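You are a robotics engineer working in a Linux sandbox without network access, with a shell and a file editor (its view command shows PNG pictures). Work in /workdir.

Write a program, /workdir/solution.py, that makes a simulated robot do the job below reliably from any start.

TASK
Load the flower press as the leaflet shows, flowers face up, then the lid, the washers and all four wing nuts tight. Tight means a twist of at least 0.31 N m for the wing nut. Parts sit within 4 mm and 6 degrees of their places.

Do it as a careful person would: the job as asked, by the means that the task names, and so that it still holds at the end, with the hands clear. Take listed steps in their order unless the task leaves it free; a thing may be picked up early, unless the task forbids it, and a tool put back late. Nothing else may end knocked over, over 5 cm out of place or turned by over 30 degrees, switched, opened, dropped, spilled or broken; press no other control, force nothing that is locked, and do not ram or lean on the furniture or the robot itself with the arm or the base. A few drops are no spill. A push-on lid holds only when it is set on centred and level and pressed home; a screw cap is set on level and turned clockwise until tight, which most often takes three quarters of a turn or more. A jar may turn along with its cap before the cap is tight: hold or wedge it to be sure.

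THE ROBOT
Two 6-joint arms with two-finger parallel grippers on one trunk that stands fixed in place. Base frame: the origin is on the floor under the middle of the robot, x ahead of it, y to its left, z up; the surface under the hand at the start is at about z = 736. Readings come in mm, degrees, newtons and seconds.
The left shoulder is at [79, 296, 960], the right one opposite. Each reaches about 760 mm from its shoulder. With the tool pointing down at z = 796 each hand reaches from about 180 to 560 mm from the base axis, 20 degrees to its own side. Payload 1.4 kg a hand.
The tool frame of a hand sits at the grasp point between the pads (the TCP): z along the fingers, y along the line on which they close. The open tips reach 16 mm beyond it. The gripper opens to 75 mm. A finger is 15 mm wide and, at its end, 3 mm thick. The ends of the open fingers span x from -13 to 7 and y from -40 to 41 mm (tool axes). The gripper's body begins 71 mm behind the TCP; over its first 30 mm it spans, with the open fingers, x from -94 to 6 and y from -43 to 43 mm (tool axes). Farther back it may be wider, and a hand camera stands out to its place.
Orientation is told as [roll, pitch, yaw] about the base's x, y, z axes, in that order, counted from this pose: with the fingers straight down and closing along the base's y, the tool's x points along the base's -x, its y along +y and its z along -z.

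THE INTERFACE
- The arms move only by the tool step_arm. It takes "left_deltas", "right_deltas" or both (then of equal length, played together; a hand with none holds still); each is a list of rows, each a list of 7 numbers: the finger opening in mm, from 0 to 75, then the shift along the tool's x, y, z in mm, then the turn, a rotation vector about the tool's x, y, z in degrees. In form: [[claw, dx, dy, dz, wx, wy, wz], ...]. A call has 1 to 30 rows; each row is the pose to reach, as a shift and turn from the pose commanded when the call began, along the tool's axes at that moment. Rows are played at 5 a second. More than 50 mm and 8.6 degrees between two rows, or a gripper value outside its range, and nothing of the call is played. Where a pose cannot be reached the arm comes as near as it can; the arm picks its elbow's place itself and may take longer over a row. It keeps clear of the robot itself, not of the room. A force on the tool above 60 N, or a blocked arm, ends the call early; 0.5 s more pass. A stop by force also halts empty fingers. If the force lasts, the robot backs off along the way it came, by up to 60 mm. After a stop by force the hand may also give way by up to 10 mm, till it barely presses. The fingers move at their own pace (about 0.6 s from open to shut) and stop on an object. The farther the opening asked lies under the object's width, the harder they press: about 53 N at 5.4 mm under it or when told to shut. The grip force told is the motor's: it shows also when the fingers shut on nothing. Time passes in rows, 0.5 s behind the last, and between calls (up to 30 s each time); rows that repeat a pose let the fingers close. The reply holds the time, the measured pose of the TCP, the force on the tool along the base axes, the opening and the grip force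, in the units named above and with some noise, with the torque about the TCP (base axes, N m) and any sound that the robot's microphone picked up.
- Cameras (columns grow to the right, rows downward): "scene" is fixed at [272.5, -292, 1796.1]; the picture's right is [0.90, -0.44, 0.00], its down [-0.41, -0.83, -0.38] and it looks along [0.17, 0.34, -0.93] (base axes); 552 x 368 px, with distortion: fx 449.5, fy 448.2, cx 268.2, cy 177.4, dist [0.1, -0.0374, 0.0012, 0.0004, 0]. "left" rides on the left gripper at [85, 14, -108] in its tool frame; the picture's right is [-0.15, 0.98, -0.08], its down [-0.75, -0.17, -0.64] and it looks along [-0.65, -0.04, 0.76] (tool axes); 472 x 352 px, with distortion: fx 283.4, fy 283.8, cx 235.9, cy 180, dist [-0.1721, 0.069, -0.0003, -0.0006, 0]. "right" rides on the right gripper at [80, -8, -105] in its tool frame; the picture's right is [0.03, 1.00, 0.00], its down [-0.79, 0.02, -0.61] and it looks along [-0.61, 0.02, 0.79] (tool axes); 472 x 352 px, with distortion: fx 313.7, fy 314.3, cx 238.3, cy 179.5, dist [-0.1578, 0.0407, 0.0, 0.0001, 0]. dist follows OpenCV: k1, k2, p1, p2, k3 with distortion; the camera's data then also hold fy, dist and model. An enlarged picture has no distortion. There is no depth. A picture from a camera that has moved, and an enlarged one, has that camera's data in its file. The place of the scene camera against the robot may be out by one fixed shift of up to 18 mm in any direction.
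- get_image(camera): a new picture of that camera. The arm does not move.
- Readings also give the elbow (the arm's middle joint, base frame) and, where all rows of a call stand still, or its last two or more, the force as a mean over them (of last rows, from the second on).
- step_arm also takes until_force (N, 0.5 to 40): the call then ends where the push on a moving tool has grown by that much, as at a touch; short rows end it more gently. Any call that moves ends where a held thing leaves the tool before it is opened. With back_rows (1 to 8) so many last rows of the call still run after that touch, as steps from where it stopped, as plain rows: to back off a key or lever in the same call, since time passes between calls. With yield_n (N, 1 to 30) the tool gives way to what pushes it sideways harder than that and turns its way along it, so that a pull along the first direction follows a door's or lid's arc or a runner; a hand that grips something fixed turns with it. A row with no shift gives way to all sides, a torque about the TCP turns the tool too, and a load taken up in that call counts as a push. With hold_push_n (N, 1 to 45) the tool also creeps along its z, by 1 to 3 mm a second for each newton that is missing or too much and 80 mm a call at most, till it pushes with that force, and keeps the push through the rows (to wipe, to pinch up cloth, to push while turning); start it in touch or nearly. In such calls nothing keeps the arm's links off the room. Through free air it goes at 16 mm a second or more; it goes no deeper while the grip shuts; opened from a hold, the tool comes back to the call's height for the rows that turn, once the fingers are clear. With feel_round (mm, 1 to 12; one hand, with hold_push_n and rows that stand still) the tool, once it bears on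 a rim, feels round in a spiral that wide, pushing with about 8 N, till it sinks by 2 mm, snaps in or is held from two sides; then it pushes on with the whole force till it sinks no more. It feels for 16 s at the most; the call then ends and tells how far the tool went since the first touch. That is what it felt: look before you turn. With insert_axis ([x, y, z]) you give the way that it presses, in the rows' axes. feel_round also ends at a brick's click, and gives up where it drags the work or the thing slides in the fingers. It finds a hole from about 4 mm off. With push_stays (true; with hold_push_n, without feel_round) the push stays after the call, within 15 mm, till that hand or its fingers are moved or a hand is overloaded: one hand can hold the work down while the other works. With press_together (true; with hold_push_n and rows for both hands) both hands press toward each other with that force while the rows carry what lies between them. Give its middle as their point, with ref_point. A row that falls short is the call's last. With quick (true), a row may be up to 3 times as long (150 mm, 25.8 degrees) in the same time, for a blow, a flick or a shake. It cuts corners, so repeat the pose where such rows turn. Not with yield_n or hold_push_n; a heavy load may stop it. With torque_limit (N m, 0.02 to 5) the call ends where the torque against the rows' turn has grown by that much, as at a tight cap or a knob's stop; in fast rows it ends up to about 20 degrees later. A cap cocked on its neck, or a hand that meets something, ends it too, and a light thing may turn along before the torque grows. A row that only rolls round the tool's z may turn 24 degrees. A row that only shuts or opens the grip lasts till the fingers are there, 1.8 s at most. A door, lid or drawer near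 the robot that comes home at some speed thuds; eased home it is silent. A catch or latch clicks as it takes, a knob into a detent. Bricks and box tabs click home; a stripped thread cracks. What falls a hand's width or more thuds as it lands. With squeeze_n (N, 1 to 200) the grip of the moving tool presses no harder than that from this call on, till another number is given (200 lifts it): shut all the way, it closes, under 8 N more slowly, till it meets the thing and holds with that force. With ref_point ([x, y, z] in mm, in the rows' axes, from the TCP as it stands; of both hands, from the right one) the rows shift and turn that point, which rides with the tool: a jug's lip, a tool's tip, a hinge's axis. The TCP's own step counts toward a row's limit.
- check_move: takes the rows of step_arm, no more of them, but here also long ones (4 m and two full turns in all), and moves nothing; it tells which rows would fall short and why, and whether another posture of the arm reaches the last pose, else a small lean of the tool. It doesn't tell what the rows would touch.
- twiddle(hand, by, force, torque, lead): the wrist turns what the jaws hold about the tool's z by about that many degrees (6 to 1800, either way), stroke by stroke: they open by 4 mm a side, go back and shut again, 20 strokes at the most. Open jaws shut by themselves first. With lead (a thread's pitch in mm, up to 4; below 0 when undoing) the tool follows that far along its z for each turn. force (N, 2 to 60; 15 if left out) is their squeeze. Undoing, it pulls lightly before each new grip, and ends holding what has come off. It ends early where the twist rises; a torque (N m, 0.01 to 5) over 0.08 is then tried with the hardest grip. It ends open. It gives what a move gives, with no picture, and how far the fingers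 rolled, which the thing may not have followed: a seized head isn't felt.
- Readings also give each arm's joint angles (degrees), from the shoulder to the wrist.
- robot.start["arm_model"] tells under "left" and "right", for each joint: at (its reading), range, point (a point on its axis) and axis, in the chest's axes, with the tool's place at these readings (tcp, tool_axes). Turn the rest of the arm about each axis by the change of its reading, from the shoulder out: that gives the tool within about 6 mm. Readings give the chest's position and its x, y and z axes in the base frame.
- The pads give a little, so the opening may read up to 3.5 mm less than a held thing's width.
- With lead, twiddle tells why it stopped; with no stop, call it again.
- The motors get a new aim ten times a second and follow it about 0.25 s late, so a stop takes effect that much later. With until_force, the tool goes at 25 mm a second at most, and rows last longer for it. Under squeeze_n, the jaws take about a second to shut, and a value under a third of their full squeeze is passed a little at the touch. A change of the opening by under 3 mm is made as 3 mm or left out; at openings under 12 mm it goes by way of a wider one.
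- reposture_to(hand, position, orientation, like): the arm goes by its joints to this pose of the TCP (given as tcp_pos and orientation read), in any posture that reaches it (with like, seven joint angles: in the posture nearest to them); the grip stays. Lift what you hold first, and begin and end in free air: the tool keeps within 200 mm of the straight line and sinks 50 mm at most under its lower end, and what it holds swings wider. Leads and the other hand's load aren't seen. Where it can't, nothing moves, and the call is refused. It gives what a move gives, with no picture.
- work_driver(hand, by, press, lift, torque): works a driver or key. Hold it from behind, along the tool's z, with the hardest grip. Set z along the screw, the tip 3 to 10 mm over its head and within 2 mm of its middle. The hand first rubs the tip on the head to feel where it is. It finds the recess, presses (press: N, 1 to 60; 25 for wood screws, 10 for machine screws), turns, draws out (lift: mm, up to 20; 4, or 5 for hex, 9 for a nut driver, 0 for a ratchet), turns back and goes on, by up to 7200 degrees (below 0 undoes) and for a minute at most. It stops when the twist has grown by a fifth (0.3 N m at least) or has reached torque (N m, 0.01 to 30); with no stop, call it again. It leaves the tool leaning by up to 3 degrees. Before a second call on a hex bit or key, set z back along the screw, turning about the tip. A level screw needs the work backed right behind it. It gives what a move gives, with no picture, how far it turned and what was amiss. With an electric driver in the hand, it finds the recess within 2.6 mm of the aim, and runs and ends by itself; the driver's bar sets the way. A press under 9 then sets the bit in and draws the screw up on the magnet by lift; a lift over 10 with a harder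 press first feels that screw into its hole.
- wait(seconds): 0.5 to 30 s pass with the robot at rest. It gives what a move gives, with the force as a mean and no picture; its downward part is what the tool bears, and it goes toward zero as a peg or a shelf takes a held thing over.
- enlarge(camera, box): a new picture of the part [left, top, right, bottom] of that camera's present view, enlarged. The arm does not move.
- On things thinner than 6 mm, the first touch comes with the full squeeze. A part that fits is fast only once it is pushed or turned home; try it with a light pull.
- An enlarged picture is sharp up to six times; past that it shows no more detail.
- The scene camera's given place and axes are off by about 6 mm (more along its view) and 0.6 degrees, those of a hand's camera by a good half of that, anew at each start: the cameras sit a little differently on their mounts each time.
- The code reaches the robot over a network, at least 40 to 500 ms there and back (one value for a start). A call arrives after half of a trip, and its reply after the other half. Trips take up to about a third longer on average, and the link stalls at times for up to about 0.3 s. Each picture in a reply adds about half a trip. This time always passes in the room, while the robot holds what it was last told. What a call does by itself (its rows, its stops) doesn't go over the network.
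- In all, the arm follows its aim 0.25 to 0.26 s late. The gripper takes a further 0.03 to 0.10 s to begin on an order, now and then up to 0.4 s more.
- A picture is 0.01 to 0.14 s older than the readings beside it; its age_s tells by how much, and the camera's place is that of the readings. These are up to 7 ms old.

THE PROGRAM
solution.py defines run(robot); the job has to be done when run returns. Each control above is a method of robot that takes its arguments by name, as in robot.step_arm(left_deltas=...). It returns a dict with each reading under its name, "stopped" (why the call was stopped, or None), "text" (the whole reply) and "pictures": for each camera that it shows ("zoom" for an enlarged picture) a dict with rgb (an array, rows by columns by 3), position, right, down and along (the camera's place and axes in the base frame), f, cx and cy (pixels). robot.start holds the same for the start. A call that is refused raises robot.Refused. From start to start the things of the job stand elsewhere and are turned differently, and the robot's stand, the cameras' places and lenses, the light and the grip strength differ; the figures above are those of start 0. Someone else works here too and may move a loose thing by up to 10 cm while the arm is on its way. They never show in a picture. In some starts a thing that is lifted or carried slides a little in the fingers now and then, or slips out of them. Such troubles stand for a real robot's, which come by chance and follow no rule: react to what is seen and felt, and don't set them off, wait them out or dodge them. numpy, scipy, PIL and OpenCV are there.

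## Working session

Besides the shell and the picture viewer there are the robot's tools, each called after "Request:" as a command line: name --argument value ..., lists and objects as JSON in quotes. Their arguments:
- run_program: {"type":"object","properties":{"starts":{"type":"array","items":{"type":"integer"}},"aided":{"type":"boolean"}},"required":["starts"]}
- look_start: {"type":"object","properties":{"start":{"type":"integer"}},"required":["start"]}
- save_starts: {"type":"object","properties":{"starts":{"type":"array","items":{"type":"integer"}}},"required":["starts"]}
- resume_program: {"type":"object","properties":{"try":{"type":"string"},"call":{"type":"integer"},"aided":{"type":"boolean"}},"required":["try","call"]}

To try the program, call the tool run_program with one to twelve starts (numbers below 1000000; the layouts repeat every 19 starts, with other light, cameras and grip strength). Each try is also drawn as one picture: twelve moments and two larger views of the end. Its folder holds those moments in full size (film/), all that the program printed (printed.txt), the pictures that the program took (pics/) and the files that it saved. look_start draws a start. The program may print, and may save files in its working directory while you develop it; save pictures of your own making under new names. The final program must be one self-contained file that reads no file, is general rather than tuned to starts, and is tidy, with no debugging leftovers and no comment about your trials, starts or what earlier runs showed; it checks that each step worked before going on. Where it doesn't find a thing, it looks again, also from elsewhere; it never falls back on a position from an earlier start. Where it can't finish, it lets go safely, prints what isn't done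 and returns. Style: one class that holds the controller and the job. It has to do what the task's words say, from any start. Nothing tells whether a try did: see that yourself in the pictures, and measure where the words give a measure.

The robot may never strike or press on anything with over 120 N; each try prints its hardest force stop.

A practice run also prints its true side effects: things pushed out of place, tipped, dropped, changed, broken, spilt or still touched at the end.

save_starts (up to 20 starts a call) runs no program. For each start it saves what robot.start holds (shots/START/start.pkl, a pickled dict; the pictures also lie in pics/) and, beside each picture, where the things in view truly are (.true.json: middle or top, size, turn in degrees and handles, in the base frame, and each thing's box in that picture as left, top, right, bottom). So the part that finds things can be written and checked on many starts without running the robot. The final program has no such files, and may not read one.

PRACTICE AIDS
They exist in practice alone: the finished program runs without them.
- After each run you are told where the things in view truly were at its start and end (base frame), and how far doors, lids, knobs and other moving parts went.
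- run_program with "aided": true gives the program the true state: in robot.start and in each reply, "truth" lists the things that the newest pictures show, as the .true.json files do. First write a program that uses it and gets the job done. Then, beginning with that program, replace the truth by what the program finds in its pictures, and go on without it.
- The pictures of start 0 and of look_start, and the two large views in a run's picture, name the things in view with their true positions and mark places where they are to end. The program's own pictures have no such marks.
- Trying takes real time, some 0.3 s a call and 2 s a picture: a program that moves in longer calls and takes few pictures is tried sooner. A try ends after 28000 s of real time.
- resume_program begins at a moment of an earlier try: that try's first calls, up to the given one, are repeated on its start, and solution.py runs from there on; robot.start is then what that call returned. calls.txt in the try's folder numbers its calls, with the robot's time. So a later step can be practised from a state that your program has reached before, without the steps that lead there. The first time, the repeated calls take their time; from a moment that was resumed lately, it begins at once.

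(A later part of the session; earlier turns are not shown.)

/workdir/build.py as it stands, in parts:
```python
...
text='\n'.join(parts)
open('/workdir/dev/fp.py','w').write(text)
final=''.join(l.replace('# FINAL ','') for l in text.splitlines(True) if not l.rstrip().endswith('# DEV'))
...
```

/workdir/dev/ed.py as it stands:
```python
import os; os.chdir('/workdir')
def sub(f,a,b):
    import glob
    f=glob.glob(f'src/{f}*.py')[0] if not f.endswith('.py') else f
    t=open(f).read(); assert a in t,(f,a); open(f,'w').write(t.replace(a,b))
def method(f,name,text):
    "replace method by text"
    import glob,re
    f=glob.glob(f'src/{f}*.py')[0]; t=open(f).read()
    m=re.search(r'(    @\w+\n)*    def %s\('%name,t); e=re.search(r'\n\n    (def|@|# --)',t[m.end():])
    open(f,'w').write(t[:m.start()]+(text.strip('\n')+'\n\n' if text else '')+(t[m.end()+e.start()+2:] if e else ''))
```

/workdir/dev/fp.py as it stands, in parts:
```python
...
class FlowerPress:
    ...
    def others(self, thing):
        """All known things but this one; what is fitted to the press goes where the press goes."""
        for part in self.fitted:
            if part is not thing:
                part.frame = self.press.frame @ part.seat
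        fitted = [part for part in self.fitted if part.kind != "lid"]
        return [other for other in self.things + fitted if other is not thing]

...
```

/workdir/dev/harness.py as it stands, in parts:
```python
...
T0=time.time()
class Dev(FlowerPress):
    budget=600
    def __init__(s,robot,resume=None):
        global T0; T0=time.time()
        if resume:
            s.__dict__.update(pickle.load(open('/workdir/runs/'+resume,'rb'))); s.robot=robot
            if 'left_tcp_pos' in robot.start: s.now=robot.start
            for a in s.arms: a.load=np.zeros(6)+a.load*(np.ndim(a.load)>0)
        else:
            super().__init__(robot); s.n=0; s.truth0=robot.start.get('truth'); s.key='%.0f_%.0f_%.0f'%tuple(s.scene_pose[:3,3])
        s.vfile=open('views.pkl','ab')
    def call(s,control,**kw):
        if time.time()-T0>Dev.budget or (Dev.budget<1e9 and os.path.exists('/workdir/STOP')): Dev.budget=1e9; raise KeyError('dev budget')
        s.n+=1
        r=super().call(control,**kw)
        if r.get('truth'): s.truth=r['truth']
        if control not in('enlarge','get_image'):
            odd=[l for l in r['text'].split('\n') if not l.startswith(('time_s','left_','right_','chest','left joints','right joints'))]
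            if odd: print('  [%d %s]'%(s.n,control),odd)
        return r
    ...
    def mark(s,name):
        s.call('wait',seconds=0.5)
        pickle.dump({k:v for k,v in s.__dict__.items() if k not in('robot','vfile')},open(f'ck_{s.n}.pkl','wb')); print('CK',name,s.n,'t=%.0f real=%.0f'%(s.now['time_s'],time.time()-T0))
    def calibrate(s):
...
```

```bash
cd /workdir && sed -n '/CK run_down 3258/,$p' runs/028_start6/log.txt | cut -c1-170 | grep -vE "spot base|settled" | awk 'NR<=40'; sed -n '/CK lid 2567/,$p' runs/028_start6/log.txt | grep "^  \[" | cut -c1-250
```

```text
CK run_down 3258 t=4107 real=5070
grasp base [319.47  35.23 781.02] ('left', [(0, 0, 67), 15, 0, 0, 0], 45, '2.8')
grasp base [350.06 126.56 780.88] ('left', [(0, 0, 67), 0, 0, 0, 0], 45, '2.8')
  seized 23.8 [ 0.85 -1.8  -0.81 -0.48  0.52 -0.39]
   nut 0.86 0.00 [-52.25 -28.58  66.02] 17.5 press [358.77  11.52 743.12] -68.7 3299
  hub 2.6 -51 3304
   turned -161 [ 3.47 -1.93 -3.93  0.34 -0.57 -1.5 ] 2.3 [ 0.7  -0.8   1.4  -0.09  0.02  0.07] [ 251.64 -428.23]
   nut 0.88 0.00 [-52.25 -28.58  66.02] -92.5 press [355.93  11.25 741.98] -71.3 3309
  hub 4.3 16 3314
   turned -161 [ 4.29 -3.87 -1.3  -0.2  -1.   -1.35] 4.3 [-0.7  -0.8   0.2   0.01 -0.14  0.09] [ 251.64 -428.23]
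grasp base [259.34  85.1  780.98] ('left', [(0, 0, 67), 60, 0, 0, 0], 45, '2.8')
  seized 23.8 [-0.89  0.18 -0.54 -0.41  0.52 -0.35]
   nut 0.91 0.00 [-52.25 -28.58  66.02] -89.7 press [350.15   7.84 743.06] -69.7 3346
  hub 11.3 21 3350
   turned -162 [ 3.36 -7.02  0.08 -0.99 -0.39 -1.33] 11.3 [-0.1   0.4  -0.9   0.   -0.15  0.07] [ 251.64 -428.23]
grasp base [299.04  -3.33 780.92] ('left', [(0, 0, 67), 75, 0, 0, 0], 45, '2.8')
  seized 23.8 [ 0.17  0.5   0.2  -0.08  0.43 -0.09]
   nut 0.87 0.00 [-52.25 -28.58  66.02] -92.6 press [351.69   0.84 742.69] -70.4 3385
  hub 29.0 17 3388
   turned -163 [ 2.79 -7.7  -0.17 -1.08 -0.9  -1.64] 29.0 [-0.3  -1.3  -0.3  -0.02 -0.01  0.09] [ 252.5  -428.69]
grasp base [311.14  -8.34 781.17] ('right', [(0, 0, 67), 75, 0, 0, 0], 45, '2.8')
  seized 23.8 [-0.7  -0.04 -0.51 -0.05 -0.22  0.09]
   nut 0.87 0.00 [-52.25 -28.58  66.02] -92.3 press [344.77  -8.61 742.78] -69.9 3421
  hub 27.5 18 3426
   turned -164 [ 2.74 -4.43 -2.68 -0.57 -0.53 -1.76] 27.3 [-0.1   2.2  -0.3  -0.25 -0.13  0.08] [ 252.66 -429.13]
   nut 0.84 0.00 [-52.25 -28.58  66.02] -94.4 press [326.73 -13.87 742.06] -89.2 3431
   nut 0.88 0.00 [-52.25 -28.58  66.02] -94.4 press [328.38 -12.92 742.65] -89.1 3434
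  hub 15.4 -4 3439
   turned -164 [-0.26 -2.91 -0.86  0.04 -0.43 -1.63] 10.7 [ 1.1  -0.2   0.6  -0.18  0.01  0.09] [ 252.66 -429.13]
grasp base [296.65 -12.61 781.06] ('right', [(0, 0, 67), 90, 0, 0, 0], 45, '2.8')
  seized 24.1 [-0.2  -0.54  0.4  -0.17 -0.2   0.85]
   nut 0.91 0.00 [-52.25 -28.58  66.02] -74.6 press [349.13  -6.64 742.91] -70.8 3469
  hub 10.7 35 3474
  [3475 step_arm] ['stops so far: 1, the hardest at 60 N', 'stopped in row 11 (left hand): the force on the tool passed its limit at 60 N (the readings are from after the
  [3476 reposture_to] ['stops so far: 1, the hardest at 60 N']
   turned -164 [   4.46    4.51   -5.96    0.64   -1.38 -110.33] 2.6 [ 1.2   0.4  -1.1  -0.02 -0.01  0.08] [ 252.72 -428.06]
  [3477 step_arm] ['stops so far: 1, the hardest at 60 N']
  [3478 step_arm] ['stops so far: 1, the hardest at 60 N']
   nut 0.87 0.00 [-52.25 -28.58  66.02] -93.0 press [339.43 -12.42 742.2 ] -73.1 3480
  [3481 step_arm] ['stops so far: 1, the hardest at 60 N']
  [3475 step_arm] ['stops so far: 1, the hardest at 60 N', 'stopped in row 11 (left hand): the force on the tool passed its limit at 60 N (the readings are from after the stop); the commanded pose is now the measured one']
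  [3476 reposture_to] ['stops so far: 1, the hardest at 60 N']
  [3477 step_arm] ['stops so far: 1, the hardest at 60 N']
  [3478 step_arm] ['stops so far: 1, the hardest at 60 N']
  [3481 step_arm] ['stops so far: 1, the hardest at 60 N']
  [3482 step_arm] ['stops so far: 1, the hardest at 60 N']
  [3483 step_arm] ['stops so far: 1, the hardest at 60 N']
  [3484 step_arm] ['stops so far: 1, the hardest at 60 N']
  [3485 step_arm] ['stops so far: 1, the hardest at 60 N']
  [3486 step_arm] ['stops so far: 1, the hardest at 60 N']
  [3487 step_arm] ['stops so far: 1, the hardest at 60 N']
  [3488 step_arm] ['stops so far: 1, the hardest at 60 N']
  [3491 step_arm] ['stops so far: 1, the hardest at 60 N']
  [3494 step_arm] ['stops so far: 1, the hardest at 60 N']
  [3495 step_arm] ['stops so far: 1, the hardest at 60 N']
  [3496 step_arm] ['stops so far: 1, the hardest at 60 N']
  [3497 step_arm] ['stops so far: 1, the hardest at 60 N']
  [3498 step_arm] ['stops so far: 1, the hardest at 60 N']
  [3500 step_arm] ['stops so far: 1, the hardest at 60 N']
  [3501 step_arm] ['stops so far: 1, the hardest at 60 N']
  [3503 step_arm] ['stops so far: 1, the hardest at 60 N']
  [3505 step_arm] ['stops so far: 1, the hardest at 60 N']
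  [3507 step_arm] ['stops so far: 1, the hardest at 60 N']
  [3509 step_arm] ['stops so far: 1, the hardest at 60 N']
  [3510 step_arm] ['stops so far: 1, the hardest at 60 N']
  [3512 step_arm] ['stops so far: 1, the hardest at 60 N']
  [3514 step_arm] ['stops so far: 1, the hardest at 60 N']
  [3515 step_arm] ['stops so far: 1, the hardest at 60 N']
  [3516 step_arm] ['stops so far: 1, the hardest at 60 N']
  [3517 step_arm] ['stops so far: 1, the hardest at 60 N']
  [3519 step_arm] ['stops so far: 1, the hardest at 60 N']
  [3521 step_arm] ['stops so far: 1, the hardest at 60 N']
  [3522 step_arm] ['stops so far: 1, the hardest at 60 N']
  [3523 step_arm] ['stops so far: 1, the hardest at 60 N']
  [3524 step_arm] ['stops so far: 1, the hardest at 60 N']
  [3526 step_arm] ['stops so far: 1, the hardest at 60 N']
  [3528 step_arm] ['stops so far: 1, the hardest at 60 N']
  [3531 step_arm] ['stops so far: 1, the hardest at 60 N']
  [3532 step_arm] ['stops so far: 1, the hardest at 60 N']
  [3533 step_arm] ['stops so far: 1, the hardest at 60 N']
  [3534 step_arm] ['stops so far: 1, the hardest at 60 N']
  [3535 step_arm] ['stops so far: 1, the hardest at 60 N']
  [3536 step_arm] ['stops so far: 1, the hardest at 60 N']
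  [3538 step_arm] ['stops so far: 1, the hardest at 60 N']
  [3540 step_arm] ['stops so far: 1, the hardest at 60 N']
  [3542 step_arm] ['stops so far: 1, the hardest at 60 N']
  [3544 step_arm] ['stops so far: 1, the hardest at 60 N']
  [3546 step_arm] ['stops so far: 1, the hardest at 60 N']
  [3548 step_arm] ['stops so far: 1, the hardest at 60 N']
  [3550 step_arm] ['stops so far: 1, the hardest at 60 N']
  [3551 step_arm] ['stops so far: 1, the hardest at 60 N']
  [3553 step_arm] ['stops so far: 1, the hardest at 60 N']
  [3554 step_arm] ['stops so far: 1, the hardest at 60 N']
  [3555 step_arm] ['stops so far: 1, the hardest at 60 N']
  [3556 step_arm] ['stops so far: 1, the hardest at 60 N']
  [3558 step_arm] ['stops so far: 1, the hardest at 60 N']
  [3559 step_arm] ['stops so far: 1, the hardest at 60 N']
  [3560 step_arm] ['stops so far: 1, the hardest at 60 N']
  [3561 step_arm] ['stops so far: 1, the hardest at 60 N']
  [3563 step_arm] ['stops so far: 1, the hardest at 60 N']
  [3565 step_arm] ['stops so far: 1, the hardest at 60 N']
  [3568 step_arm] ['stops so far: 1, the hardest at 60 N']
  [3569 step_arm] ['stops so far: 1, the hardest at 60 N']
  [3570 step_arm] ['stops so far: 1, the hardest at 60 N']
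  [3571 step_arm] ['stops so far: 1, the hardest at 60 N']
  [3572 step_arm] ['stops so far: 1, the hardest at 60 N']
  [3573 step_arm] ['stops so far: 1, the hardest at 60 N']
  [3575 step_arm] ['stops so far: 1, the hardest at 60 N']
  [3577 step_arm] ['stops so far: 1, the hardest at 60 N']
  [3579 step_arm] ['stops so far: 1, the hardest at 60 N']
  [3581 step_arm] ['stops so far: 1, the hardest at 60 N']
  [3583 step_arm] ['stops so far: 1, the hardest at 60 N']
  [3585 step_arm] ['stops so far: 1, the hardest at 60 N']
  [3587 step_arm] ['stops so far: 1, the hardest at 60 N']
  [3588 step_arm] ['stops so far: 1, the hardest at 60 N']
  [3589 step_arm] ['stops so far: 1, the hardest at 60 N']
  [3591 step_arm] ['stops so far: 1, the hardest at 60 N']
  [3593 step_arm] ['stops so far: 1, the hardest at 60 N']
  [3594 step_arm] ['stops so far: 1, the hardest at 60 N']
  [3595 step_arm] ['stops so far: 1, the hardest at 60 N']
  [3596 step_arm] ['stops so far: 1, the hardest at 60 N']
  [3598 step_arm] ['stops so far: 1, the hardest at 60 N']
  [3600 step_arm] ['stops so far: 1, the hardest at 60 N']
  [3603 step_arm] ['stops so far: 1, the hardest at 60 N']
  [3604 step_arm] ['stops so far: 1, the hardest at 60 N']
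  [3605 step_arm] ['stops so far: 1, the hardest at 60 N']
  [3606 step_arm] ['stops so far: 1, the hardest at 60 N']
  [3607 step_arm] ['stops so far: 1, the hardest at 60 N']
  [3608 step_arm] ['stops so far: 1, the hardest at 60 N']
  [3610 step_arm] ['stops so far: 1, the hardest at 60 N']
  [3612 step_arm] ['stops so far: 1, the hardest at 60 N']
  [3614 step_arm] ['stops so far: 1, the hardest at 60 N']
  [3616 step_arm] ['stops so far: 1, the hardest at 60 N']
  [3618 step_arm] ['stops so far: 1, the hardest at 60 N']
  [3620 step_arm] ['stops so far: 1, the hardest at 60 N']
  [3622 step_arm] ['stops so far: 1, the hardest at 60 N']
  [3624 step_arm] ['stops so far: 1, the hardest at 60 N']
  [3626 step_arm] ['stops so far: 1, the hardest at 60 N']
  [3627 step_arm] ['stops so far: 1, the hardest at 60 N']
  [3628 step_arm] ['stops so far: 1, the hardest at 60 N']
  [3629 step_arm] ['stops so far: 1, the hardest at 60 N']
  [3631 step_arm] ['stops so far: 1, the hardest at 60 N']
  [3633 step_arm] ['stops so far: 1, the hardest at 60 N']
  [3636 step_arm] ['stops so far: 1, the hardest at 60 N']
  [3637 step_arm] ['stops so far: 1, the hardest at 60 N']
  [3638 step_arm] ['stops so far: 1, the hardest at 60 N']
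  [3639 step_arm] ['stops so far: 1, the hardest at 60 N']
  [3640 step_arm] ['stops so far: 1, the hardest at 60 N']
  [3641 step_arm] ['stops so far: 1, the hardest at 60 N']
  [3643 step_arm] ['stops so far: 1, the hardest at 60 N']
  [3645 step_arm] ['stops so far: 1, the hardest at 60 N']
  [3647 step_arm] ['stops so far: 1, the hardest at 60 N']
  [3649 step_arm] ['stops so far: 1, the hardest at 60 N']
  [3651 step_arm] ['stops so far: 1, the hardest at 60 N']
  [3653 step_arm] ['stops so far: 1, the hardest at 60 N']
  [3655 step_arm] ['stops so far: 1, the hardest at 60 N']
  [3657 step_arm] ['stops so far: 1, the hardest at 60 N']
  [3659 step_arm] ['stops so far: 1, the hardest at 60 N']
  [3660 step_arm] ['stops so far: 1, the hardest at 60 N']
  [3661 step_arm] ['stops so far: 1, the hardest at 60 N']
  [3662 step_arm] ['stops so far: 1, the hardest at 60 N']
  [3664 step_arm] ['stops so far: 1, the hardest at 60 N']
  [3666 step_arm] ['stops so far: 1, the hardest at 60 N']
  [3669 step_arm] ['stops so far: 1, the hardest at 60 N']
  [3670 step_arm] ['stops so far: 1, the hardest at 60 N']
  [3671 step_arm] ['stops so far: 1, the hardest at 60 N']
  [3672 step_arm] ['stops so far: 1, the hardest at 60 N']
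  [3673 step_arm] ['stops so far: 1, the hardest at 60 N']
  [3674 step_arm] ['stops so far: 1, the hardest at 60 N']
  [3676 step_arm] ['stops so far: 1, the hardest at 60 N']
  [3678 step_arm] ['stops so far: 1, the hardest at 60 N']
  [3680 step_arm] ['stops so far: 1, the hardest at 60 N']
  [3682 step_arm] ['stops so far: 1, the hardest at 60 N']
  [3684 step_arm] ['stops so far: 1, the hardest at 60 N']
  [3686 step_arm] ['stops so far: 1, the hardest at 60 N']
  [3688 step_arm] ['stops so far: 1, the hardest at 60 N']
  [3689 step_arm] ['stops so far: 1, the hardest at 60 N']
  [3691 step_arm] ['stops so far: 1, the hardest at 60 N']
  [3693 step_arm] ['stops so far: 1, the hardest at 60 N']
  [3694 step_arm] ['stops so far: 1, the hardest at 60 N']
  [3695 step_arm] ['stops so far: 1, the hardest at 60 N']
  [3696 step_arm] ['stops so far: 1, the hardest at 60 N']
  [3698 step_arm] ['stops so far: 1, the hardest at 60 N']
  [3700 step_arm] ['stops so far: 1, the hardest at 60 N']
  [3703 step_arm] ['stops so far: 1, the hardest at 60 N']
  [3704 step_arm] ['stops so far: 1, the hardest at 60 N']
  [3705 step_arm] ['stops so far: 1, the hardest at 60 N']
  [3706 step_arm] ['stops so far: 1, the hardest at 60 N']
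  [3707 step_arm] ['stops so far: 1, the hardest at 60 N']
  [3708 step_arm] ['stops so far: 1, the hardest at 60 N']
  [3710 step_arm] ['stops so far: 1, the hardest at 60 N']
  [3712 step_arm] ['stops so far: 1, the hardest at 60 N']
  [3714 step_arm] ['stops so far: 1, the hardest at 60 N']
  [3716 step_arm] ['stops so far: 1, the hardest at 60 N']
  [3718 step_arm] ['stops so far: 1, the hardest at 60 N']
  [3720 step_arm] ['stops so far: 1, the hardest at 60 N']
  [3722 step_arm] ['stops so far: 1, the hardest at 60 N']
  [3723 step_arm] ['stops so far: 1, the hardest at 60 N']
  [3724 step_arm] ['stops so far: 1, the hardest at 60 N']
  [3726 step_arm] ['stops so far: 1, the hardest at 60 N']
  [3728 step_arm] ['stops so far: 1, the hardest at 60 N']
  [3729 step_arm] ['stops so far: 1, the hardest at 60 N']
  [3730 step_arm] ['stops so far: 1, the hardest at 60 N']
  [3731 step_arm] ['stops so far: 1, the hardest at 60 N']
  [3733 step_arm] ['stops so far: 1, the hardest at 60 N']
  [3735 step_arm] ['stops so far: 1, the hardest at 60 N']
  [3738 step_arm] ['stops so far: 1, the hardest at 60 N']
  [3739 step_arm] ['stops so far: 1, the hardest at 60 N']
  [3740 step_arm] ['stops so far: 1, the hardest at 60 N']
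  [3741 step_arm] ['stops so far: 1, the hardest at 60 N']
  [3742 step_arm] ['stops so far: 1, the hardest at 60 N']
  [3743 step_arm] ['stops so far: 1, the hardest at 60 N']
  [3744 step_arm] ['stops so far: 1, the hardest at 60 N']
  [3746 step_arm] ['stops so far: 1, the hardest at 60 N']
  [3748 step_arm] ['stops so far: 1, the hardest at 60 N']
  [3750 step_arm] ['stops so far: 1, the hardest at 60 N']
  [3752 step_arm] ['stops so far: 1, the hardest at 60 N']
  [3754 step_arm] ['stops so far: 1, the hardest at 60 N']
  [3756 step_arm] ['stops so far: 1, the hardest at 60 N']
  [3758 step_arm] ['stops so far: 1, the hardest at 60 N']
  [3760 step_arm] ['stops so far: 1, the hardest at 60 N']
  [3762 step_arm] ['stops so far: 1, the hardest at 60 N']
  [3763 step_arm] ['stops so far: 1, the hardest at 60 N']
  [3764 step_arm] ['stops so far: 1, the hardest at 60 N']
  [3765 step_arm] ['stops so far: 1, the hardest at 60 N']
  [3767 step_arm] ['stops so far: 1, the hardest at 60 N']
  [3769 step_arm] ['stops so far: 1, the hardest at 60 N']
  [3772 step_arm] ['stops so far: 1, the hardest at 60 N']
  [3773 step_arm] ['stops so far: 1, the hardest at 60 N']
  [3774 step_arm] ['stops so far: 1, the hardest at 60 N']
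  [3775 step_arm] ['stops so far: 1, the hardest at 60 N']
  [3776 step_arm] ['stops so far: 1, the hardest at 60 N']
  [3777 step_arm] ['stops so far: 1, the hardest at 60 N']
  [3780 step_arm] ['stops so far: 1, the hardest at 60 N']
  [3783 step_arm] ['stops so far: 1, the hardest at 60 N']
  [3784 step_arm] ['stops so far: 1, the hardest at 60 N']
  [3785 step_arm] ['stops so far: 1, the hardest at 60 N']
  [3786 step_arm] ['stops so far: 1, the hardest at 60 N']
  [3787 step_arm] ['stops so far: 1, the hardest at 60 N']
  [3788 step_arm] ['stops so far: 1, the hardest at 60 N']
  [3790 step_arm] ['stops so far: 1, the hardest at 60 N']
  [3792 step_arm] ['stops so far: 1, the hardest at 60 N']
  [3794 step_arm] ['stops so far: 1, the hardest at 60 N']
  [3796 step_arm] ['stops so far: 1, the hardest at 60 N']
  [3798 step_arm] ['stops so far: 1, the hardest at 60 N']
  [3800 step_arm] ['stops so far: 1, the hardest at 60 N']
  [3802 step_arm] ['stops so far: 1, the hardest at 60 N']
  [3803 step_arm] ['stops so far: 1, the hardest at 60 N']
  [3804 step_arm] ['stops so far: 1, the hardest at 60 N']
  [3805 step_arm] ['stops so far: 1, the hardest at 60 N']
  [3807 step_arm] ['stops so far: 1, the hardest at 60 N']
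  [3809 step_arm] ['stops so far: 1, the hardest at 60 N']
  [3810 step_arm] ['stops so far: 1, the hardest at 60 N']
  [3811 step_arm] ['stops so far: 1, the hardest at 60 N']
  [3812 step_arm] ['stops so far: 1, the hardest at 60 N']
  [3814 step_arm] ['stops so far: 1, the hardest at 60 N']
  [3816 step_arm] ['stops so far: 1, the hardest at 60 N']
  [3819 step_arm] ['stops so far: 1, the hardest at 60 N']
  [3820 step_arm] ['stops so far: 1, the hardest at 60 N']
  [3821 step_arm] ['stops so far: 1, the hardest at 60 N']
  [3822 step_arm] ['stops so far: 1, the hardest at 60 N']
  [3823 step_arm] ['stops so far: 1, the hardest at 60 N']
  [3824 step_arm] ['stops so far: 1, the hardest at 60 N']
  [3826 step_arm] ['stops so far: 1, the hardest at 60 N']
  [3828 step_arm] ['stops so far: 1, the hardest at 60 N']
  [3830 step_arm] ['stops so far: 1, the hardest at 60 N']
  [3832 step_arm] ['stops so far: 1, the hardest at 60 N']
  [3834 step_arm] ['stops so far: 1, the hardest at 60 N']
  [3836 step_arm] ['stops so far: 1, the hardest at 60 N']
  [3838 step_arm] ['stops so far: 1, the hardest at 60 N']
  [3840 step_arm] ['stops so far: 1, the hardest at 60 N']
  [3842 step_arm] ['stops so far: 1, the hardest at 60 N']
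  [3843 step_arm] ['stops so far: 1, the hardest at 60 N']
  [3844 step_arm] ['stops so far: 1, the hardest at 60 N']
  [3845 step_arm] ['stops so far: 1, the hardest at 60 N']
  [3847 step_arm] ['stops so far: 1, the hardest at 60 N']
  [3849 step_arm] ['stops so far: 1, the hardest at 60 N']
  [3852 step_arm] ['stops so far: 1, the hardest at 60 N']
  [3853 step_arm] ['stops so far: 1, the hardest at 60 N']
  [3854 step_arm] ['stops so far: 1, the hardest at 60 N']
  [3855 step_arm] ['stops so far: 1, the hardest at 60 N']
  [3856 step_arm] ['stops so far: 1, the hardest at 60 N']
  [3857 step_arm] ['stops so far: 1, the hardest at 60 N']
  [3859 step_arm] ['stops so far: 1, the hardest at 60 N']
  [3861 step_arm] ['stops so far: 1, the hardest at 60 N']
  [3863 step_arm] ['stops so far: 1, the hardest at 60 N']
  [3865 step_arm] ['stops so far: 1, the hardest at 60 N']
  [3867 step_arm] ['stops so far: 1, the hardest at 60 N']
  [3869 step_arm] ['stops so far: 1, the hardest at 60 N']
  [3871 step_arm] ['stops so far: 1, the hardest at 60 N']
  [3873 step_arm] ['stops so far: 1, the hardest at 60 N']
  [3875 step_arm] ['stops so far: 1, the hardest at 60 N']
  [3876 step_arm] ['stops so far: 1, the hardest at 60 N']
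  [3877 step_arm] ['stops so far: 1, the hardest at 60 N']
  [3878 step_arm] ['stops so far: 1, the hardest at 60 N']
  [3880 step_arm] ['stops so far: 1, the hardest at 60 N']
  [3882 step_arm] ['stops so far: 1, the hardest at 60 N']
  [3885 step_arm] ['stops so far: 1, the hardest at 60 N']
  [3887 step_arm] ['stops so far: 1, the hardest at 60 N']
  [3889 step_arm] ['stops so far: 1, the hardest at 60 N']
  [3892 step_arm] ['stops so far: 1, the hardest at 60 N']
  [3893 step_arm] ['stops so far: 1, the hardest at 60 N']
  [3894 step_arm] ['stops so far: 1, the hardest at 60 N']
  [3895 step_arm] ['stops so far: 1, the hardest at 60 N']
  [3896 step_arm] ['stops so far: 1, the hardest at 60 N']
  [3897 step_arm] ['stops so far: 1, the hardest at 60 N']
  [3899 step_arm] ['stops so far: 1, the hardest at 60 N']
  [3901 step_arm] ['stops so far: 1, the hardest at 60 N']
  [3903 step_arm] ['stops so far: 1, the hardest at 60 N']
  [3905 step_arm] ['stops so far: 1, the hardest at 60 N']
  [3907 step_arm] ['stops so far: 1, the hardest at 60 N']
  [3909 step_arm] ['stops so far: 1, the hardest at 60 N']
  [3911 step_arm] ['stops so far: 1, the hardest at 60 N']
  [3913 step_arm] ['stops so far: 1, the hardest at 60 N']
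  [3915 step_arm] ['stops so far: 1, the hardest at 60 N']
  [3916 step_arm] ['stops so far: 1, the hardest at 60 N']
  [3917 step_arm] ['stops so far: 1, the hardest at 60 N']
  [3918 step_arm] ['stops so far: 1, the hardest at 60 N']
  [3920 step_arm] ['stops so far: 1, the hardest at 60 N']
  [3922 step_arm] ['stops so far: 1, the hardest at 60 N']
  [3925 step_arm] ['stops so far: 1, the hardest at 60 N']
  [3926 step_arm] ['stops so far: 1, the hardest at 60 N']
  [3927 step_arm] ['stops so far: 1, the hardest at 60 N']
  [3928 step_arm] ['stops so far: 1, the hardest at 60 N']
  [3929 step_arm] ['stops so far: 1, the hardest at 60 N']
  [3930 step_arm] ['stops so far: 1, the hardest at 60 N']
  [3932 step_arm] ['stops so far: 1, the hardest at 60 N']
  [3934 step_arm] ['stops so far: 1, the hardest at 60 N']
  [3936 step_arm] ['stops so far: 1, the hardest at 60 N']
  [3938 step_arm] ['stops so far: 1, the hardest at 60 N']
  [3940 step_arm] ['stops so far: 1, the hardest at 60 N']
  [3942 step_arm] ['stops so far: 1, the hardest at 60 N']
  [3944 step_arm] ['stops so far: 1, the hardest at 60 N']
  [3945 step_arm] ['stops so far: 1, the hardest at 60 N']
  [3947 step_arm] ['stops so far: 1, the hardest at 60 N']
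  [3949 step_arm] ['stops so far: 1, the hardest at 60 N']
  [3950 step_arm] ['stops so far: 1, the hardest at 60 N']
  [3951 step_arm] ['stops so far: 1, the hardest at 60 N']
  [3952 step_arm] ['stops so far: 1, the hardest at 60 N']
  [3954 step_arm] ['stops so far: 1, the hardest at 60 N']
  [3956 step_arm] ['stops so far: 1, the hardest at 60 N']
  [3959 step_arm] ['stops so far: 1, the hardest at 60 N']
  [3960 step_arm] ['stops so far: 1, the hardest at 60 N']
  [3961 step_arm] ['stops so far: 1, the hardest at 60 N']
  [3962 step_arm] ['stops so far: 1, the hardest at 60 N']
  [3963 step_arm] ['stops so far: 1, the hardest at 60 N']
  [3964 step_arm] ['stops so far: 1, the hardest at 60 N']
  [3965 step_arm] ['stops so far: 1, the hardest at 60 N']
  [3967 step_arm] ['stops so far: 1, the hardest at 60 N']
  [3969 step_arm] ['stops so far: 1, the hardest at 60 N']
  [3971 step_arm] ['stops so far: 1, the hardest at 60 N']
  [3973 step_arm] ['stops so far: 1, the hardest at 60 N']
  [3975 step_arm] ['stops so far: 1, the hardest at 60 N']
  [3977 step_arm] ['stops so far: 1, the hardest at 60 N']
  [3979 step_arm] ['stops so far: 1, the hardest at 60 N']
  [3981 step_arm] ['stops so far: 1, the hardest at 60 N']
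  [3983 step_arm] ['stops so far: 1, the hardest at 60 N']
  [3984 step_arm] ['stops so far: 1, the hardest at 60 N']
  [3985 step_arm] ['stops so far: 1, the hardest at 60 N']
  [3986 step_arm] ['stops so far: 1, the hardest at 60 N']
  [3988 step_arm] ['stops so far: 1, the hardest at 60 N']
  [3990 step_arm] ['stops so far: 1, the hardest at 60 N']
  [3993 step_arm] ['stops so far: 1, the hardest at 60 N']
  [3994 step_arm] ['stops so far: 1, the hardest at 60 N']
  [3995 step_arm] ['stops so far: 1, the hardest at 60 N']
  [3996 step_arm] ['stops so far: 1, the hardest at 60 N']
  [3997 step_arm] ['stops so far: 1, the hardest at 60 N']
  [3998 step_arm] ['stops so far: 1, the hardest at 60 N']
  [3999 step_arm] ['stops so far: 1, the hardest at 60 N']
  [4001 step_arm] ['stops so far: 1, the hardest at 60 N']
  [4003 step_arm] ['stops so far: 1, the hardest at 60 N']
  [4005 step_arm] ['stops so far: 1, the hardest at 60 N']
  [4007 step_arm] ['stops so far: 1, the hardest at 60 N']
  [4009 step_arm] ['stops so far: 1, the hardest at 60 N']
  [4011 step_arm] ['stops so far: 1, the hardest at 60 N']
  [4013 step_arm] ['stops so far: 1, the hardest at 60 N']
  [4015 step_arm] ['stops so far: 1, the hardest at 60 N']
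  [4017 step_arm] ['stops so far: 1, the hardest at 60 N']
  [4018 step_arm] ['stops so far: 1, the hardest at 60 N']
  [4019 step_arm] ['stops so far: 1, the hardest at 60 N']
  [4020 step_arm] ['stops so far: 1, the hardest at 60 N']
  [4022 step_arm] ['stops so far: 1, the hardest at 60 N']
  [4024 step_arm] ['stops so far: 1, the hardest at 60 N']
  [4027 step_arm] ['stops so far: 1, the hardest at 60 N']
  [4028 step_arm] ['stops so far: 1, the hardest at 60 N']
  [4029 step_arm] ['stops so far: 1, the hardest at 60 N']
  [4030 step_arm] ['stops so far: 1, the hardest at 60 N']
  [4031 step_arm] ['stops so far: 1, the hardest at 60 N']
  [4032 step_arm] ['stops so far: 1, the hardest at 60 N']
  [4034 step_arm] ['stops so far: 1, the hardest at 60 N']
  [4036 step_arm] ['stops so far: 1, the hardest at 60 N']
  [4038 step_arm] ['stops so far: 1, the hardest at 60 N']
  [4040 step_arm] ['stops so far: 1, the hardest at 60 N']
  [4042 step_arm] ['stops so far: 1, the hardest at 60 N']
  [4044 step_arm] ['stops so far: 1, the hardest at 60 N']
  [4046 step_arm] ['stops so far: 1, the hardest at 60 N']
  [4048 step_arm] ['stops so far: 1, the hardest at 60 N']
  [4050 step_arm] ['stops so far: 1, the hardest at 60 N']
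  [4051 step_arm] ['stops so far: 1, the hardest at 60 N']
  [4052 step_arm] ['stops so far: 1, the hardest at 60 N']
  [4053 step_arm] ['stops so far: 1, the hardest at 60 N']
  [4055 step_arm] ['stops so far: 1, the hardest at 60 N']
  [4057 step_arm] ['stops so far: 1, the hardest at 60 N']
  [4060 step_arm] ['stops so far: 1, the hardest at 60 N']
  [4061 step_arm] ['stops so far: 1, the hardest at 60 N']
  [4062 step_arm] ['stops so far: 1, the hardest at 60 N']
  [4063 step_arm] ['stops so far: 1, the hardest at 60 N']
  [4064 step_arm] ['stops so far: 1, the hardest at 60 N']
  [4066 step_arm] ['stops so far: 1, the hardest at 60 N']
  [4068 step_arm] ['stops so far: 1, the hardest at 60 N']
  [4070 step_arm] ['stops so far: 1, the hardest at 60 N']
  [4072 step_arm] ['stops so far: 1, the hardest at 60 N']
  [4074 step_arm] ['stops so far: 1, the hardest at 60 N']
  [4076 step_arm] ['stops so far: 1, the hardest at 60 N']
  [4078 step_arm] ['stops so far: 1, the hardest at 60 N']
  [4079 step_arm] ['stops so far: 1, the hardest at 60 N']
  [4080 step_arm] ['stops so far: 1, the hardest at 60 N']
  [4081 step_arm] ['stops so far: 1, the hardest at 60 N']
  [4083 step_arm] ['stops so far: 1, the hardest at 60 N']
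  [4084 step_arm] ['stops so far: 1, the hardest at 60 N']
  [4085 step_arm] ['stops so far: 1, the hardest at 60 N']
  [4087 step_arm] ['stops so far: 1, the hardest at 60 N']
  [4088 step_arm] ['stops so far: 1, the hardest at 60 N']
  [4089 step_arm] ['stops so far: 1, the hardest at 60 N']
  [4090 step_arm] ['stops so far: 1, the hardest at 60 N']
  [4092 step_arm] ['stops so far: 1, the hardest at 60 N']
  [4094 step_arm] ['stops so far: 1, the hardest at 60 N']
  [4097 step_arm] ['stops so far: 1, the hardest at 60 N']
  [4098 step_arm] ['stops so far: 1, the hardest at 60 N']
  [4099 step_arm] ['stops so far: 1, the hardest at 60 N']
  [4100 step_arm] ['stops so far: 1, the hardest at 60 N']
  [4101 step_arm] ['stops so far: 1, the hardest at 60 N']
  [4103 step_arm] ['stops so far: 1, the hardest at 60 N']
  [4105 step_arm] ['stops so far: 1, the hardest at 60 N']
  [4107 step_arm] ['stops so far: 1, the hardest at 60 N']
  [4109 step_arm] ['stops so far: 1, the hardest at 60 N']
  [4111 step_arm] ['stops so far: 1, the hardest at 60 N']
  [4113 step_arm] ['stops so far: 1, the hardest at 60 N']
  [4115 step_arm] ['stops so far: 1, the hardest at 60 N']
  [4117 step_arm] ['stops so far: 1, the hardest at 60 N']
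  [4119 step_arm] ['stops so far: 1, the hardest at 60 N']
  [4120 step_arm] ['stops so far: 1, the hardest at 60 N']
  [4121 step_arm] ['stops so far: 1, the hardest at 60 N']
  [4122 step_arm] ['stops so far: 1, the hardest at 60 N']
  [4124 step_arm] ['stops so far: 1, the hardest at 60 N']
  [4126 step_arm] ['stops so far: 1, the hardest at 60 N']
  [4127 wait] ['stops so far: 1, the hardest at 60 N']
```

```bash
cd /workdir
python3 - <<'E'
import sys; sys.path.insert(0,'/workdir/dev')
from ed import *
sub('dev/harness.py',"('time_s','left_'","('stops so far','time_s','left_'")
sub('dev/harness.py',"        if time.time()-T0>Dev.budget or","        if time.time()-T0>Dev.budget or (Dev.budget<1e9 and time.time()-max(T0,Dev.marked)>Dev.between) or")
sub('dev/harness.py',"    budget=600\n","    budget=600; marked=0; between=1100\n")
sub('dev/harness.py',"        s.call('wait',seconds=0.5)\n","        s.call('wait',seconds=0.5); Dev.marked=time.time()\n")
E
grep -B4 -A14 "479 step_arm" runs/028_start5/log.txt | cut -c1-160; for i in 0 1 2 3 4 5 6 8; do echo -n "$i: "; awk '/CK STEP arrange/{f=1} /CK STEP load_cards/{f=0} f&&/ gate /{printf "%s ", ($2>-4 && $2>$3+2.5)?"X":"."} f&&/^grasp/{printf "g "} f&&/^CK/{printf "| "}' runs/028_start$i/log.txt; awk '/CK lid/{f=1} /^grasp base/{if(f)exit} f&&/ gate /{printf "%s ", ($2>-4 && $2>$3+2.5)?"X":"."} f&&/^grasp/{printf "g "} f&&/^CK/{printf "| "}' runs/028_start$i/log.txt; echo; done | tr -d ' '
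```

```text
  sits True [0.53 0.   0.09 0.12 0.11 0.01]
CK pansy 475 t=672 real=723
grasp card [474.6  242.47 758.31] ('left', [(0, 0, -4.5), 180, -13, 5, 0], 68, '1.1')
   spot card 0.67 0.84 [473.73 234.74 759.66] 99 0
  [479 step_arm] ['left hand out of reach, approached as far as the arm can: row 25 (row 25: joint 6 at its end (1 is at the shoulder); short by 12.0 mm and 21.
   settled [  58.44  -55.84  -15.8    -1.84   25.64 -125.63] [  17.09   30.37  118.77   32.48  105.52 -117.32]
   settled [  60.18  -56.77  -10.24    0.24   26.   -125.63] [  17.15   30.08  121.51   28.32  105.53 -117.3 ]
   settled [  60.01  -57.09  -10.24    0.26   26.01 -125.73] [  17.15   30.08  121.51   28.32  105.53 -117.3 ]
   settled [  59.96  -56.9   -10.25    0.26   26.01 -125.72] [  17.15   30.08  121.51   28.32  105.53 -117.3 ]
   spot card 0.76 0.95 [472.23 243.96 759.53] -81 0
grasp card [522.99 394.62 758.76] ('left', [(0, 0, -4.5), 0, -13, 5, 0], 68, '2.8')
   spot card 0.70 0.88 [522.76 396.86 759.96] 101 0
   settled [ 0.26 -0.07  0.47 -0.16 -0.04  0.18] [-13.81  56.1   69.4   55.61  94.82  86.1 ]
   settled [ 0.32 -0.54  0.13 -0.16 -0.04  0.17] [-13.81  56.1   69.4   55.61  94.82  86.1 ]
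  seized 48.8 [-0.47 -0.96  0.42  0.24 -0.3  -1.93]
   held 0.88 1 [-0.12  0.2   0.1   0.37 -0.02  0.22] 46.8
   held 0.94 1 [ 0.01  0.07 -0.17 -0.08  0.1   0.03] 46.8
   bring 71.5 True [-0.02 -0.01 -0.27 -0.28 -0.09  0.05] 527
   held 0.93 1 [-0.04 -0.    0.1  -0.   -0.12  0.02] 46.8
0:|g..|g..|g..|g..|g..|g..|g..|g
1:|g..|g..|gg..|g..|g..|gg..|g..|g|g.|g.|g.|g.||gg.|g.|gg.|gX.|
2:|g..|g..|g..|g..|g..|g..|g..|g|g.|g.|g.|g.||g.|gggg.|ggggg.|gggggggggggggg|
3:|g..|g..|g..|g..|g..|g..|gg..|g|g.|g.|gXXX.|g.||gX.|g.|g.|g.|
4:|g..|g..|g..|g..|g..|g..|g..|g|g.|g.|g.|g.||g.|g.|ggg.|gg.|
5:|g..|g..|g..|g..|gg..|g..|g..|g|g.|g.|g.|g.||g.|gg.|g.|ggggggggggggg|
6:|g..|g..|gg..|g..|g.XX.|g..|g..|g|g.|g.|g.|g.||g.|g.|g.|g.|
8:|g..|g..|g..|g..|g..|g.XX.|g..|g|g.|g.|g.|g.||g.|g.|g.|g.|
```

```bash
cd /workdir && sed -n '/CK daisy 275/,/held/p;/CK spacer 461/,/held/p' runs/028_start1/log.txt | cut -c1-120; echo; sed -n '/CK pansy 613/,/held/p' runs/028_start3/log.txt | cut -c1-120;  echo; sed -n '/CK daisy 299/,/held/p' runs/028_start6/log.txt | cut -c1-120; echo;  sed -n '/CK STEP close_press/,/held/p;/CK nut 940/,/held/p' runs/028_start1/log.txt | cut -c1-120
```

```text
CK daisy 275 t=408 real=416
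grasp card [384.24 209.69 760.66] ('left', [(0, 0, -4.5), 180, -13, 5, 0], 68, '1.1')
   spot card 0.71 0.85 [382.82 207.4  761.87] 86 0
   settled [ 0.49 -0.68  0.17  0.17 -0.38 -0.04] [ 20.74  30.84 115.46  30.4   84.09 -76.3 ]
   settled [ 0.66 -0.32  0.15  0.31 -0.37 -0.05] [ 20.63  30.63 115.5   30.49  84.1  -76.33]
  seized 50.4 [ 0.61  0.47 -0.02 -0.31  0.36 -0.45]
   spot card 0.74 0.81 [381.56 204.99 761.53] 87 0
grasp card [466.92 352.79 760.65] ('left', [(0, 0, -4.5), 0, -13, 5, 0], 68, '1.1')
   spot card 0.64 0.84 [466.01 346.87 762.62] 83 0
   settled [ 0.36  0.18  0.61  0.1  -0.25  0.17] [-7.09 43.28 93.2  40.22 94.68 72.2 ]
   settled [ 0.02  0.09  0.66  0.09 -0.19  0.11] [-6.98 43.12 93.2  40.19 94.69 72.  ]
  seized 46.4 [-0.31  0.24 -0.57 -0.09  0.19 -0.45]
   held 0.86 1 [-0.29  0.    0.73  0.3   0.04 -0.02] 46.4
CK spacer 461 t=636 real=695
grasp card [545.36 353.45 761.18] ('left', [(0, 0, -4.5), 0, -13, 5, 0], 68, '3.1')
   spot card 0.52 0.74 [545.19 340.81 762.83] -105 0
   spot card 0.75 0.76 [544.85 346.25 761.44] -105 0
grasp card [544.85 346.25 761.44] ('left', [(0, 0, -2), 0, -13, 5, 0], 68, '5.4')
   spot card 0.59 0.86 [544.76 345.66 762.82] -105 0
   settled [ 0.7   0.07  0.68 -0.32 -0.06  0.06] [  -1.73   58.47   63.65   57.26   85.31 -109.81]
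   settled [-1.56  0.06 -1.2  -0.41  0.36  0.07] [  -1.79   58.45   63.19   57.36   85.49 -109.79]
   settled [-0.68 -0.14 -0.63 -0.4   0.21  0.05] [  -1.82   58.48   63.34   57.35   85.49 -109.81]
  seized 46.2 [ 0.45  0.14  0.66  0.39 -0.12 -0.33]
   held 0.92 1 [ 0.02  0.04 -0.11  0.03  0.08 -0.01] 46.2

CK pansy 613 t=894 real=992
grasp card [558.19 289.86 757.86] ('left', [(0, 0, -0.4), 180, -13, 5, 0], 68, '7.3')
   spot card 0.69 0.90 [557.32 280.78 759.47] 100 0
   settled [-0.53  0.21 -0.4   0.37  0.34  0.14] [  3.6   63.3   54.88  62.78  86.71 -72.29]
   settled [-0.11  0.33 -0.18  0.37  0.34  0.2 ] [  3.6   63.3   54.88  62.78  86.71 -72.29]
  seized 50.7 [ 0.16 -0.5  -0.21 -0.36 -0.25 -0.27]
   spot card 0.79 0.79 [558.83 284.02 758.51] 101 0
grasp card [558.83 284.02 758.51] ('left', [(0, 0, -0.4), 0, -13, 5, 0], 68, '6.9')
   spot card 0.73 0.84 [558.74 283.63 759.42] 100 0
   settled [-0.39  0.06 -0.02  0.23  0.35 -0.01] [  0.01  62.61  56.49  63.98  96.61 104.2 ]
   settled [-0.62  0.36  0.25  0.23  0.35  0.01] [  0.01  62.61  56.49  63.98  96.61 104.2 ]
  seized 47.2 [-0.13 -0.65 -0.27 -0.23 -0.43 -0.26]
   held 0.92 1 [-0.12  0.01  0.    0.72 -0.09 -0.01] 47.2

CK daisy 299 t=490 real=484
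grasp card [396.89 382.79 757.69] ('left', [(0, 0, -4.5), 0, -13, 5, 0], 68, '1.1')
   spot card 0.67 0.88 [395.08 378.05 758.64] 85 0
   settled [-0.36  0.11 -0.12 -0.15 -0.24  0.33] [-13.69  32.73 112.89  31.69  97.41  72.61]
   settled [-0.12  0.38 -0.31 -0.27 -0.53  0.16] [-13.68  32.76 112.91  32.07  97.61  73.09]
  seized 51.3 [-0.15 -0.34  0.38  0.27  0.53  0.07]
   spot card 0.79 0.93 [394.83 377.91 758.09] 85 0
grasp card [467.93 234.47 757.06] ('left', [(0, 0, -4.5), 0, -13, 5, 0], 68, '3.3')
   spot card 0.76 0.88 [465.55 229.87 758.65] 101 0
   settled [-0.09 -0.21 -0.64  0.02  0.02 -0.02] [  9.08  43.25  93.91  43.49  96.72 111.6 ]
   settled [-0.33 -0.16 -0.5   0.02  0.02  0.01] [  9.08  43.25  93.91  43.49  96.72 111.6 ]
  seized 51.0 [-0.12 -0.02  0.46 -0.02 -0.01 -0.14]
   held 0.85 1 [-0.16 -0.05  0.1   0.45 -0.11 -0.03] 47.6

CK STEP close_press 857 t=1161 real=1299
grasp nut [ 402.32 -286.89  753.91] ('right', [(0, 0, 10), 0, -13, 0, 0], 18, '11.7')
   spot nut 0.44 0.92 [ 402.81 -286.75  753.93] 54 1
   settled [ 0.43 -0.03 -0.09  0.05 -0.4   0.19] [  4.92  36.08 108.4   38.61  91.29 -48.6 ]
   settled [ 0.63  0.19 -0.08  0.05 -0.4   0.08] [  4.92  36.08 108.4   38.61  91.29 -48.6 ]
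  seized 2.4 [-0.64 -0.19  0.06 -0.05  0.4  -0.08]
   held 0.00 9 [ 0. -0.  0. -0.  0. -0.] 2.4
CK nut 940 t=1277 real=1432
grasp nut [ 486.57 -344.01  757.38] ('right', [(0, 0, 11.5), 0, 12, 0, 0], 18, '10.8')
   spot nut 0.18 0.49 [ 482.61 -359.53  757.44] 13 3
   spot nut 0.18 0.47 [ 476.99 -361.56  757.37] 11 2
   spot nut 0.17 0.49 [ 497.96 -354.89  757.42] 22 2
   spot nut 0.16 0.47 [ 474.02 -361.23  757.45] 5 2
   spot nut 0.16 0.48 [ 493.34 -356.22  757.37] 10 3
   spot nut 0.16 0.50 [ 504.95 -352.43  757.44] 23 0
   spot nut 0.18 0.35 [ 500.83 -356.27  757.42] 12 3
   spot nut 0.18 0.38 [ 492.2  -359.06  757.4 ] 14 2
   spot nut 0.17 0.39 [ 498.7  -354.23  757.37] 23 4
   spot nut 0.17 0.36 [ 480.88 -360.23  757.37] 24 0
   spot nut 0.17 0.38 [ 474.84 -362.36  757.4 ] 23 1
   spot nut 0.17 0.38 [ 485.73 -361.24  757.35] 14 1
   spot nut 0.20 0.40 [ 490.5  -357.87  757.39] 22 1
   spot nut 0.19 0.39 [ 500.48 -354.61  757.39] 23 2
   spot nut 0.17 0.32 [ 500.41 -350.03  757.41] 41 2
   spot nut 0.17 0.38 [ 483.31 -360.39  757.44] 22 1
   spot nut 0.17 0.36 [ 499.23 -353.73  757.36] 0 2
   spot nut 0.16 0.40 [ 472.59 -361.45  757.41] 27 2
grasp nut [ 403.63 -285.22  753.98] ('right', [(0, 0, 11.5), 0, 12, 15, 0], 18, '13.5')
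   spot nut 0.39 0.93 [ 402.48 -284.2   753.96] 54 0
   settled [-0.2  -0.09  0.17  0.32 -0.04 -0.08] [  2.88  30.5  116.02  26.02  80.31 -49.81]
   settled [-0.21  0.12  0.14  0.32 -0.04 -0.11] [  2.88  30.5  116.02  26.02  80.31 -49.81]
  seized 2.4 [ 0.28 -0.29 -0.18 -0.31  0.03 -0.64]
   held 0.92 1 [ 0.    0.04 -0.03 -0.34  0.26  0.38] 2.4
```

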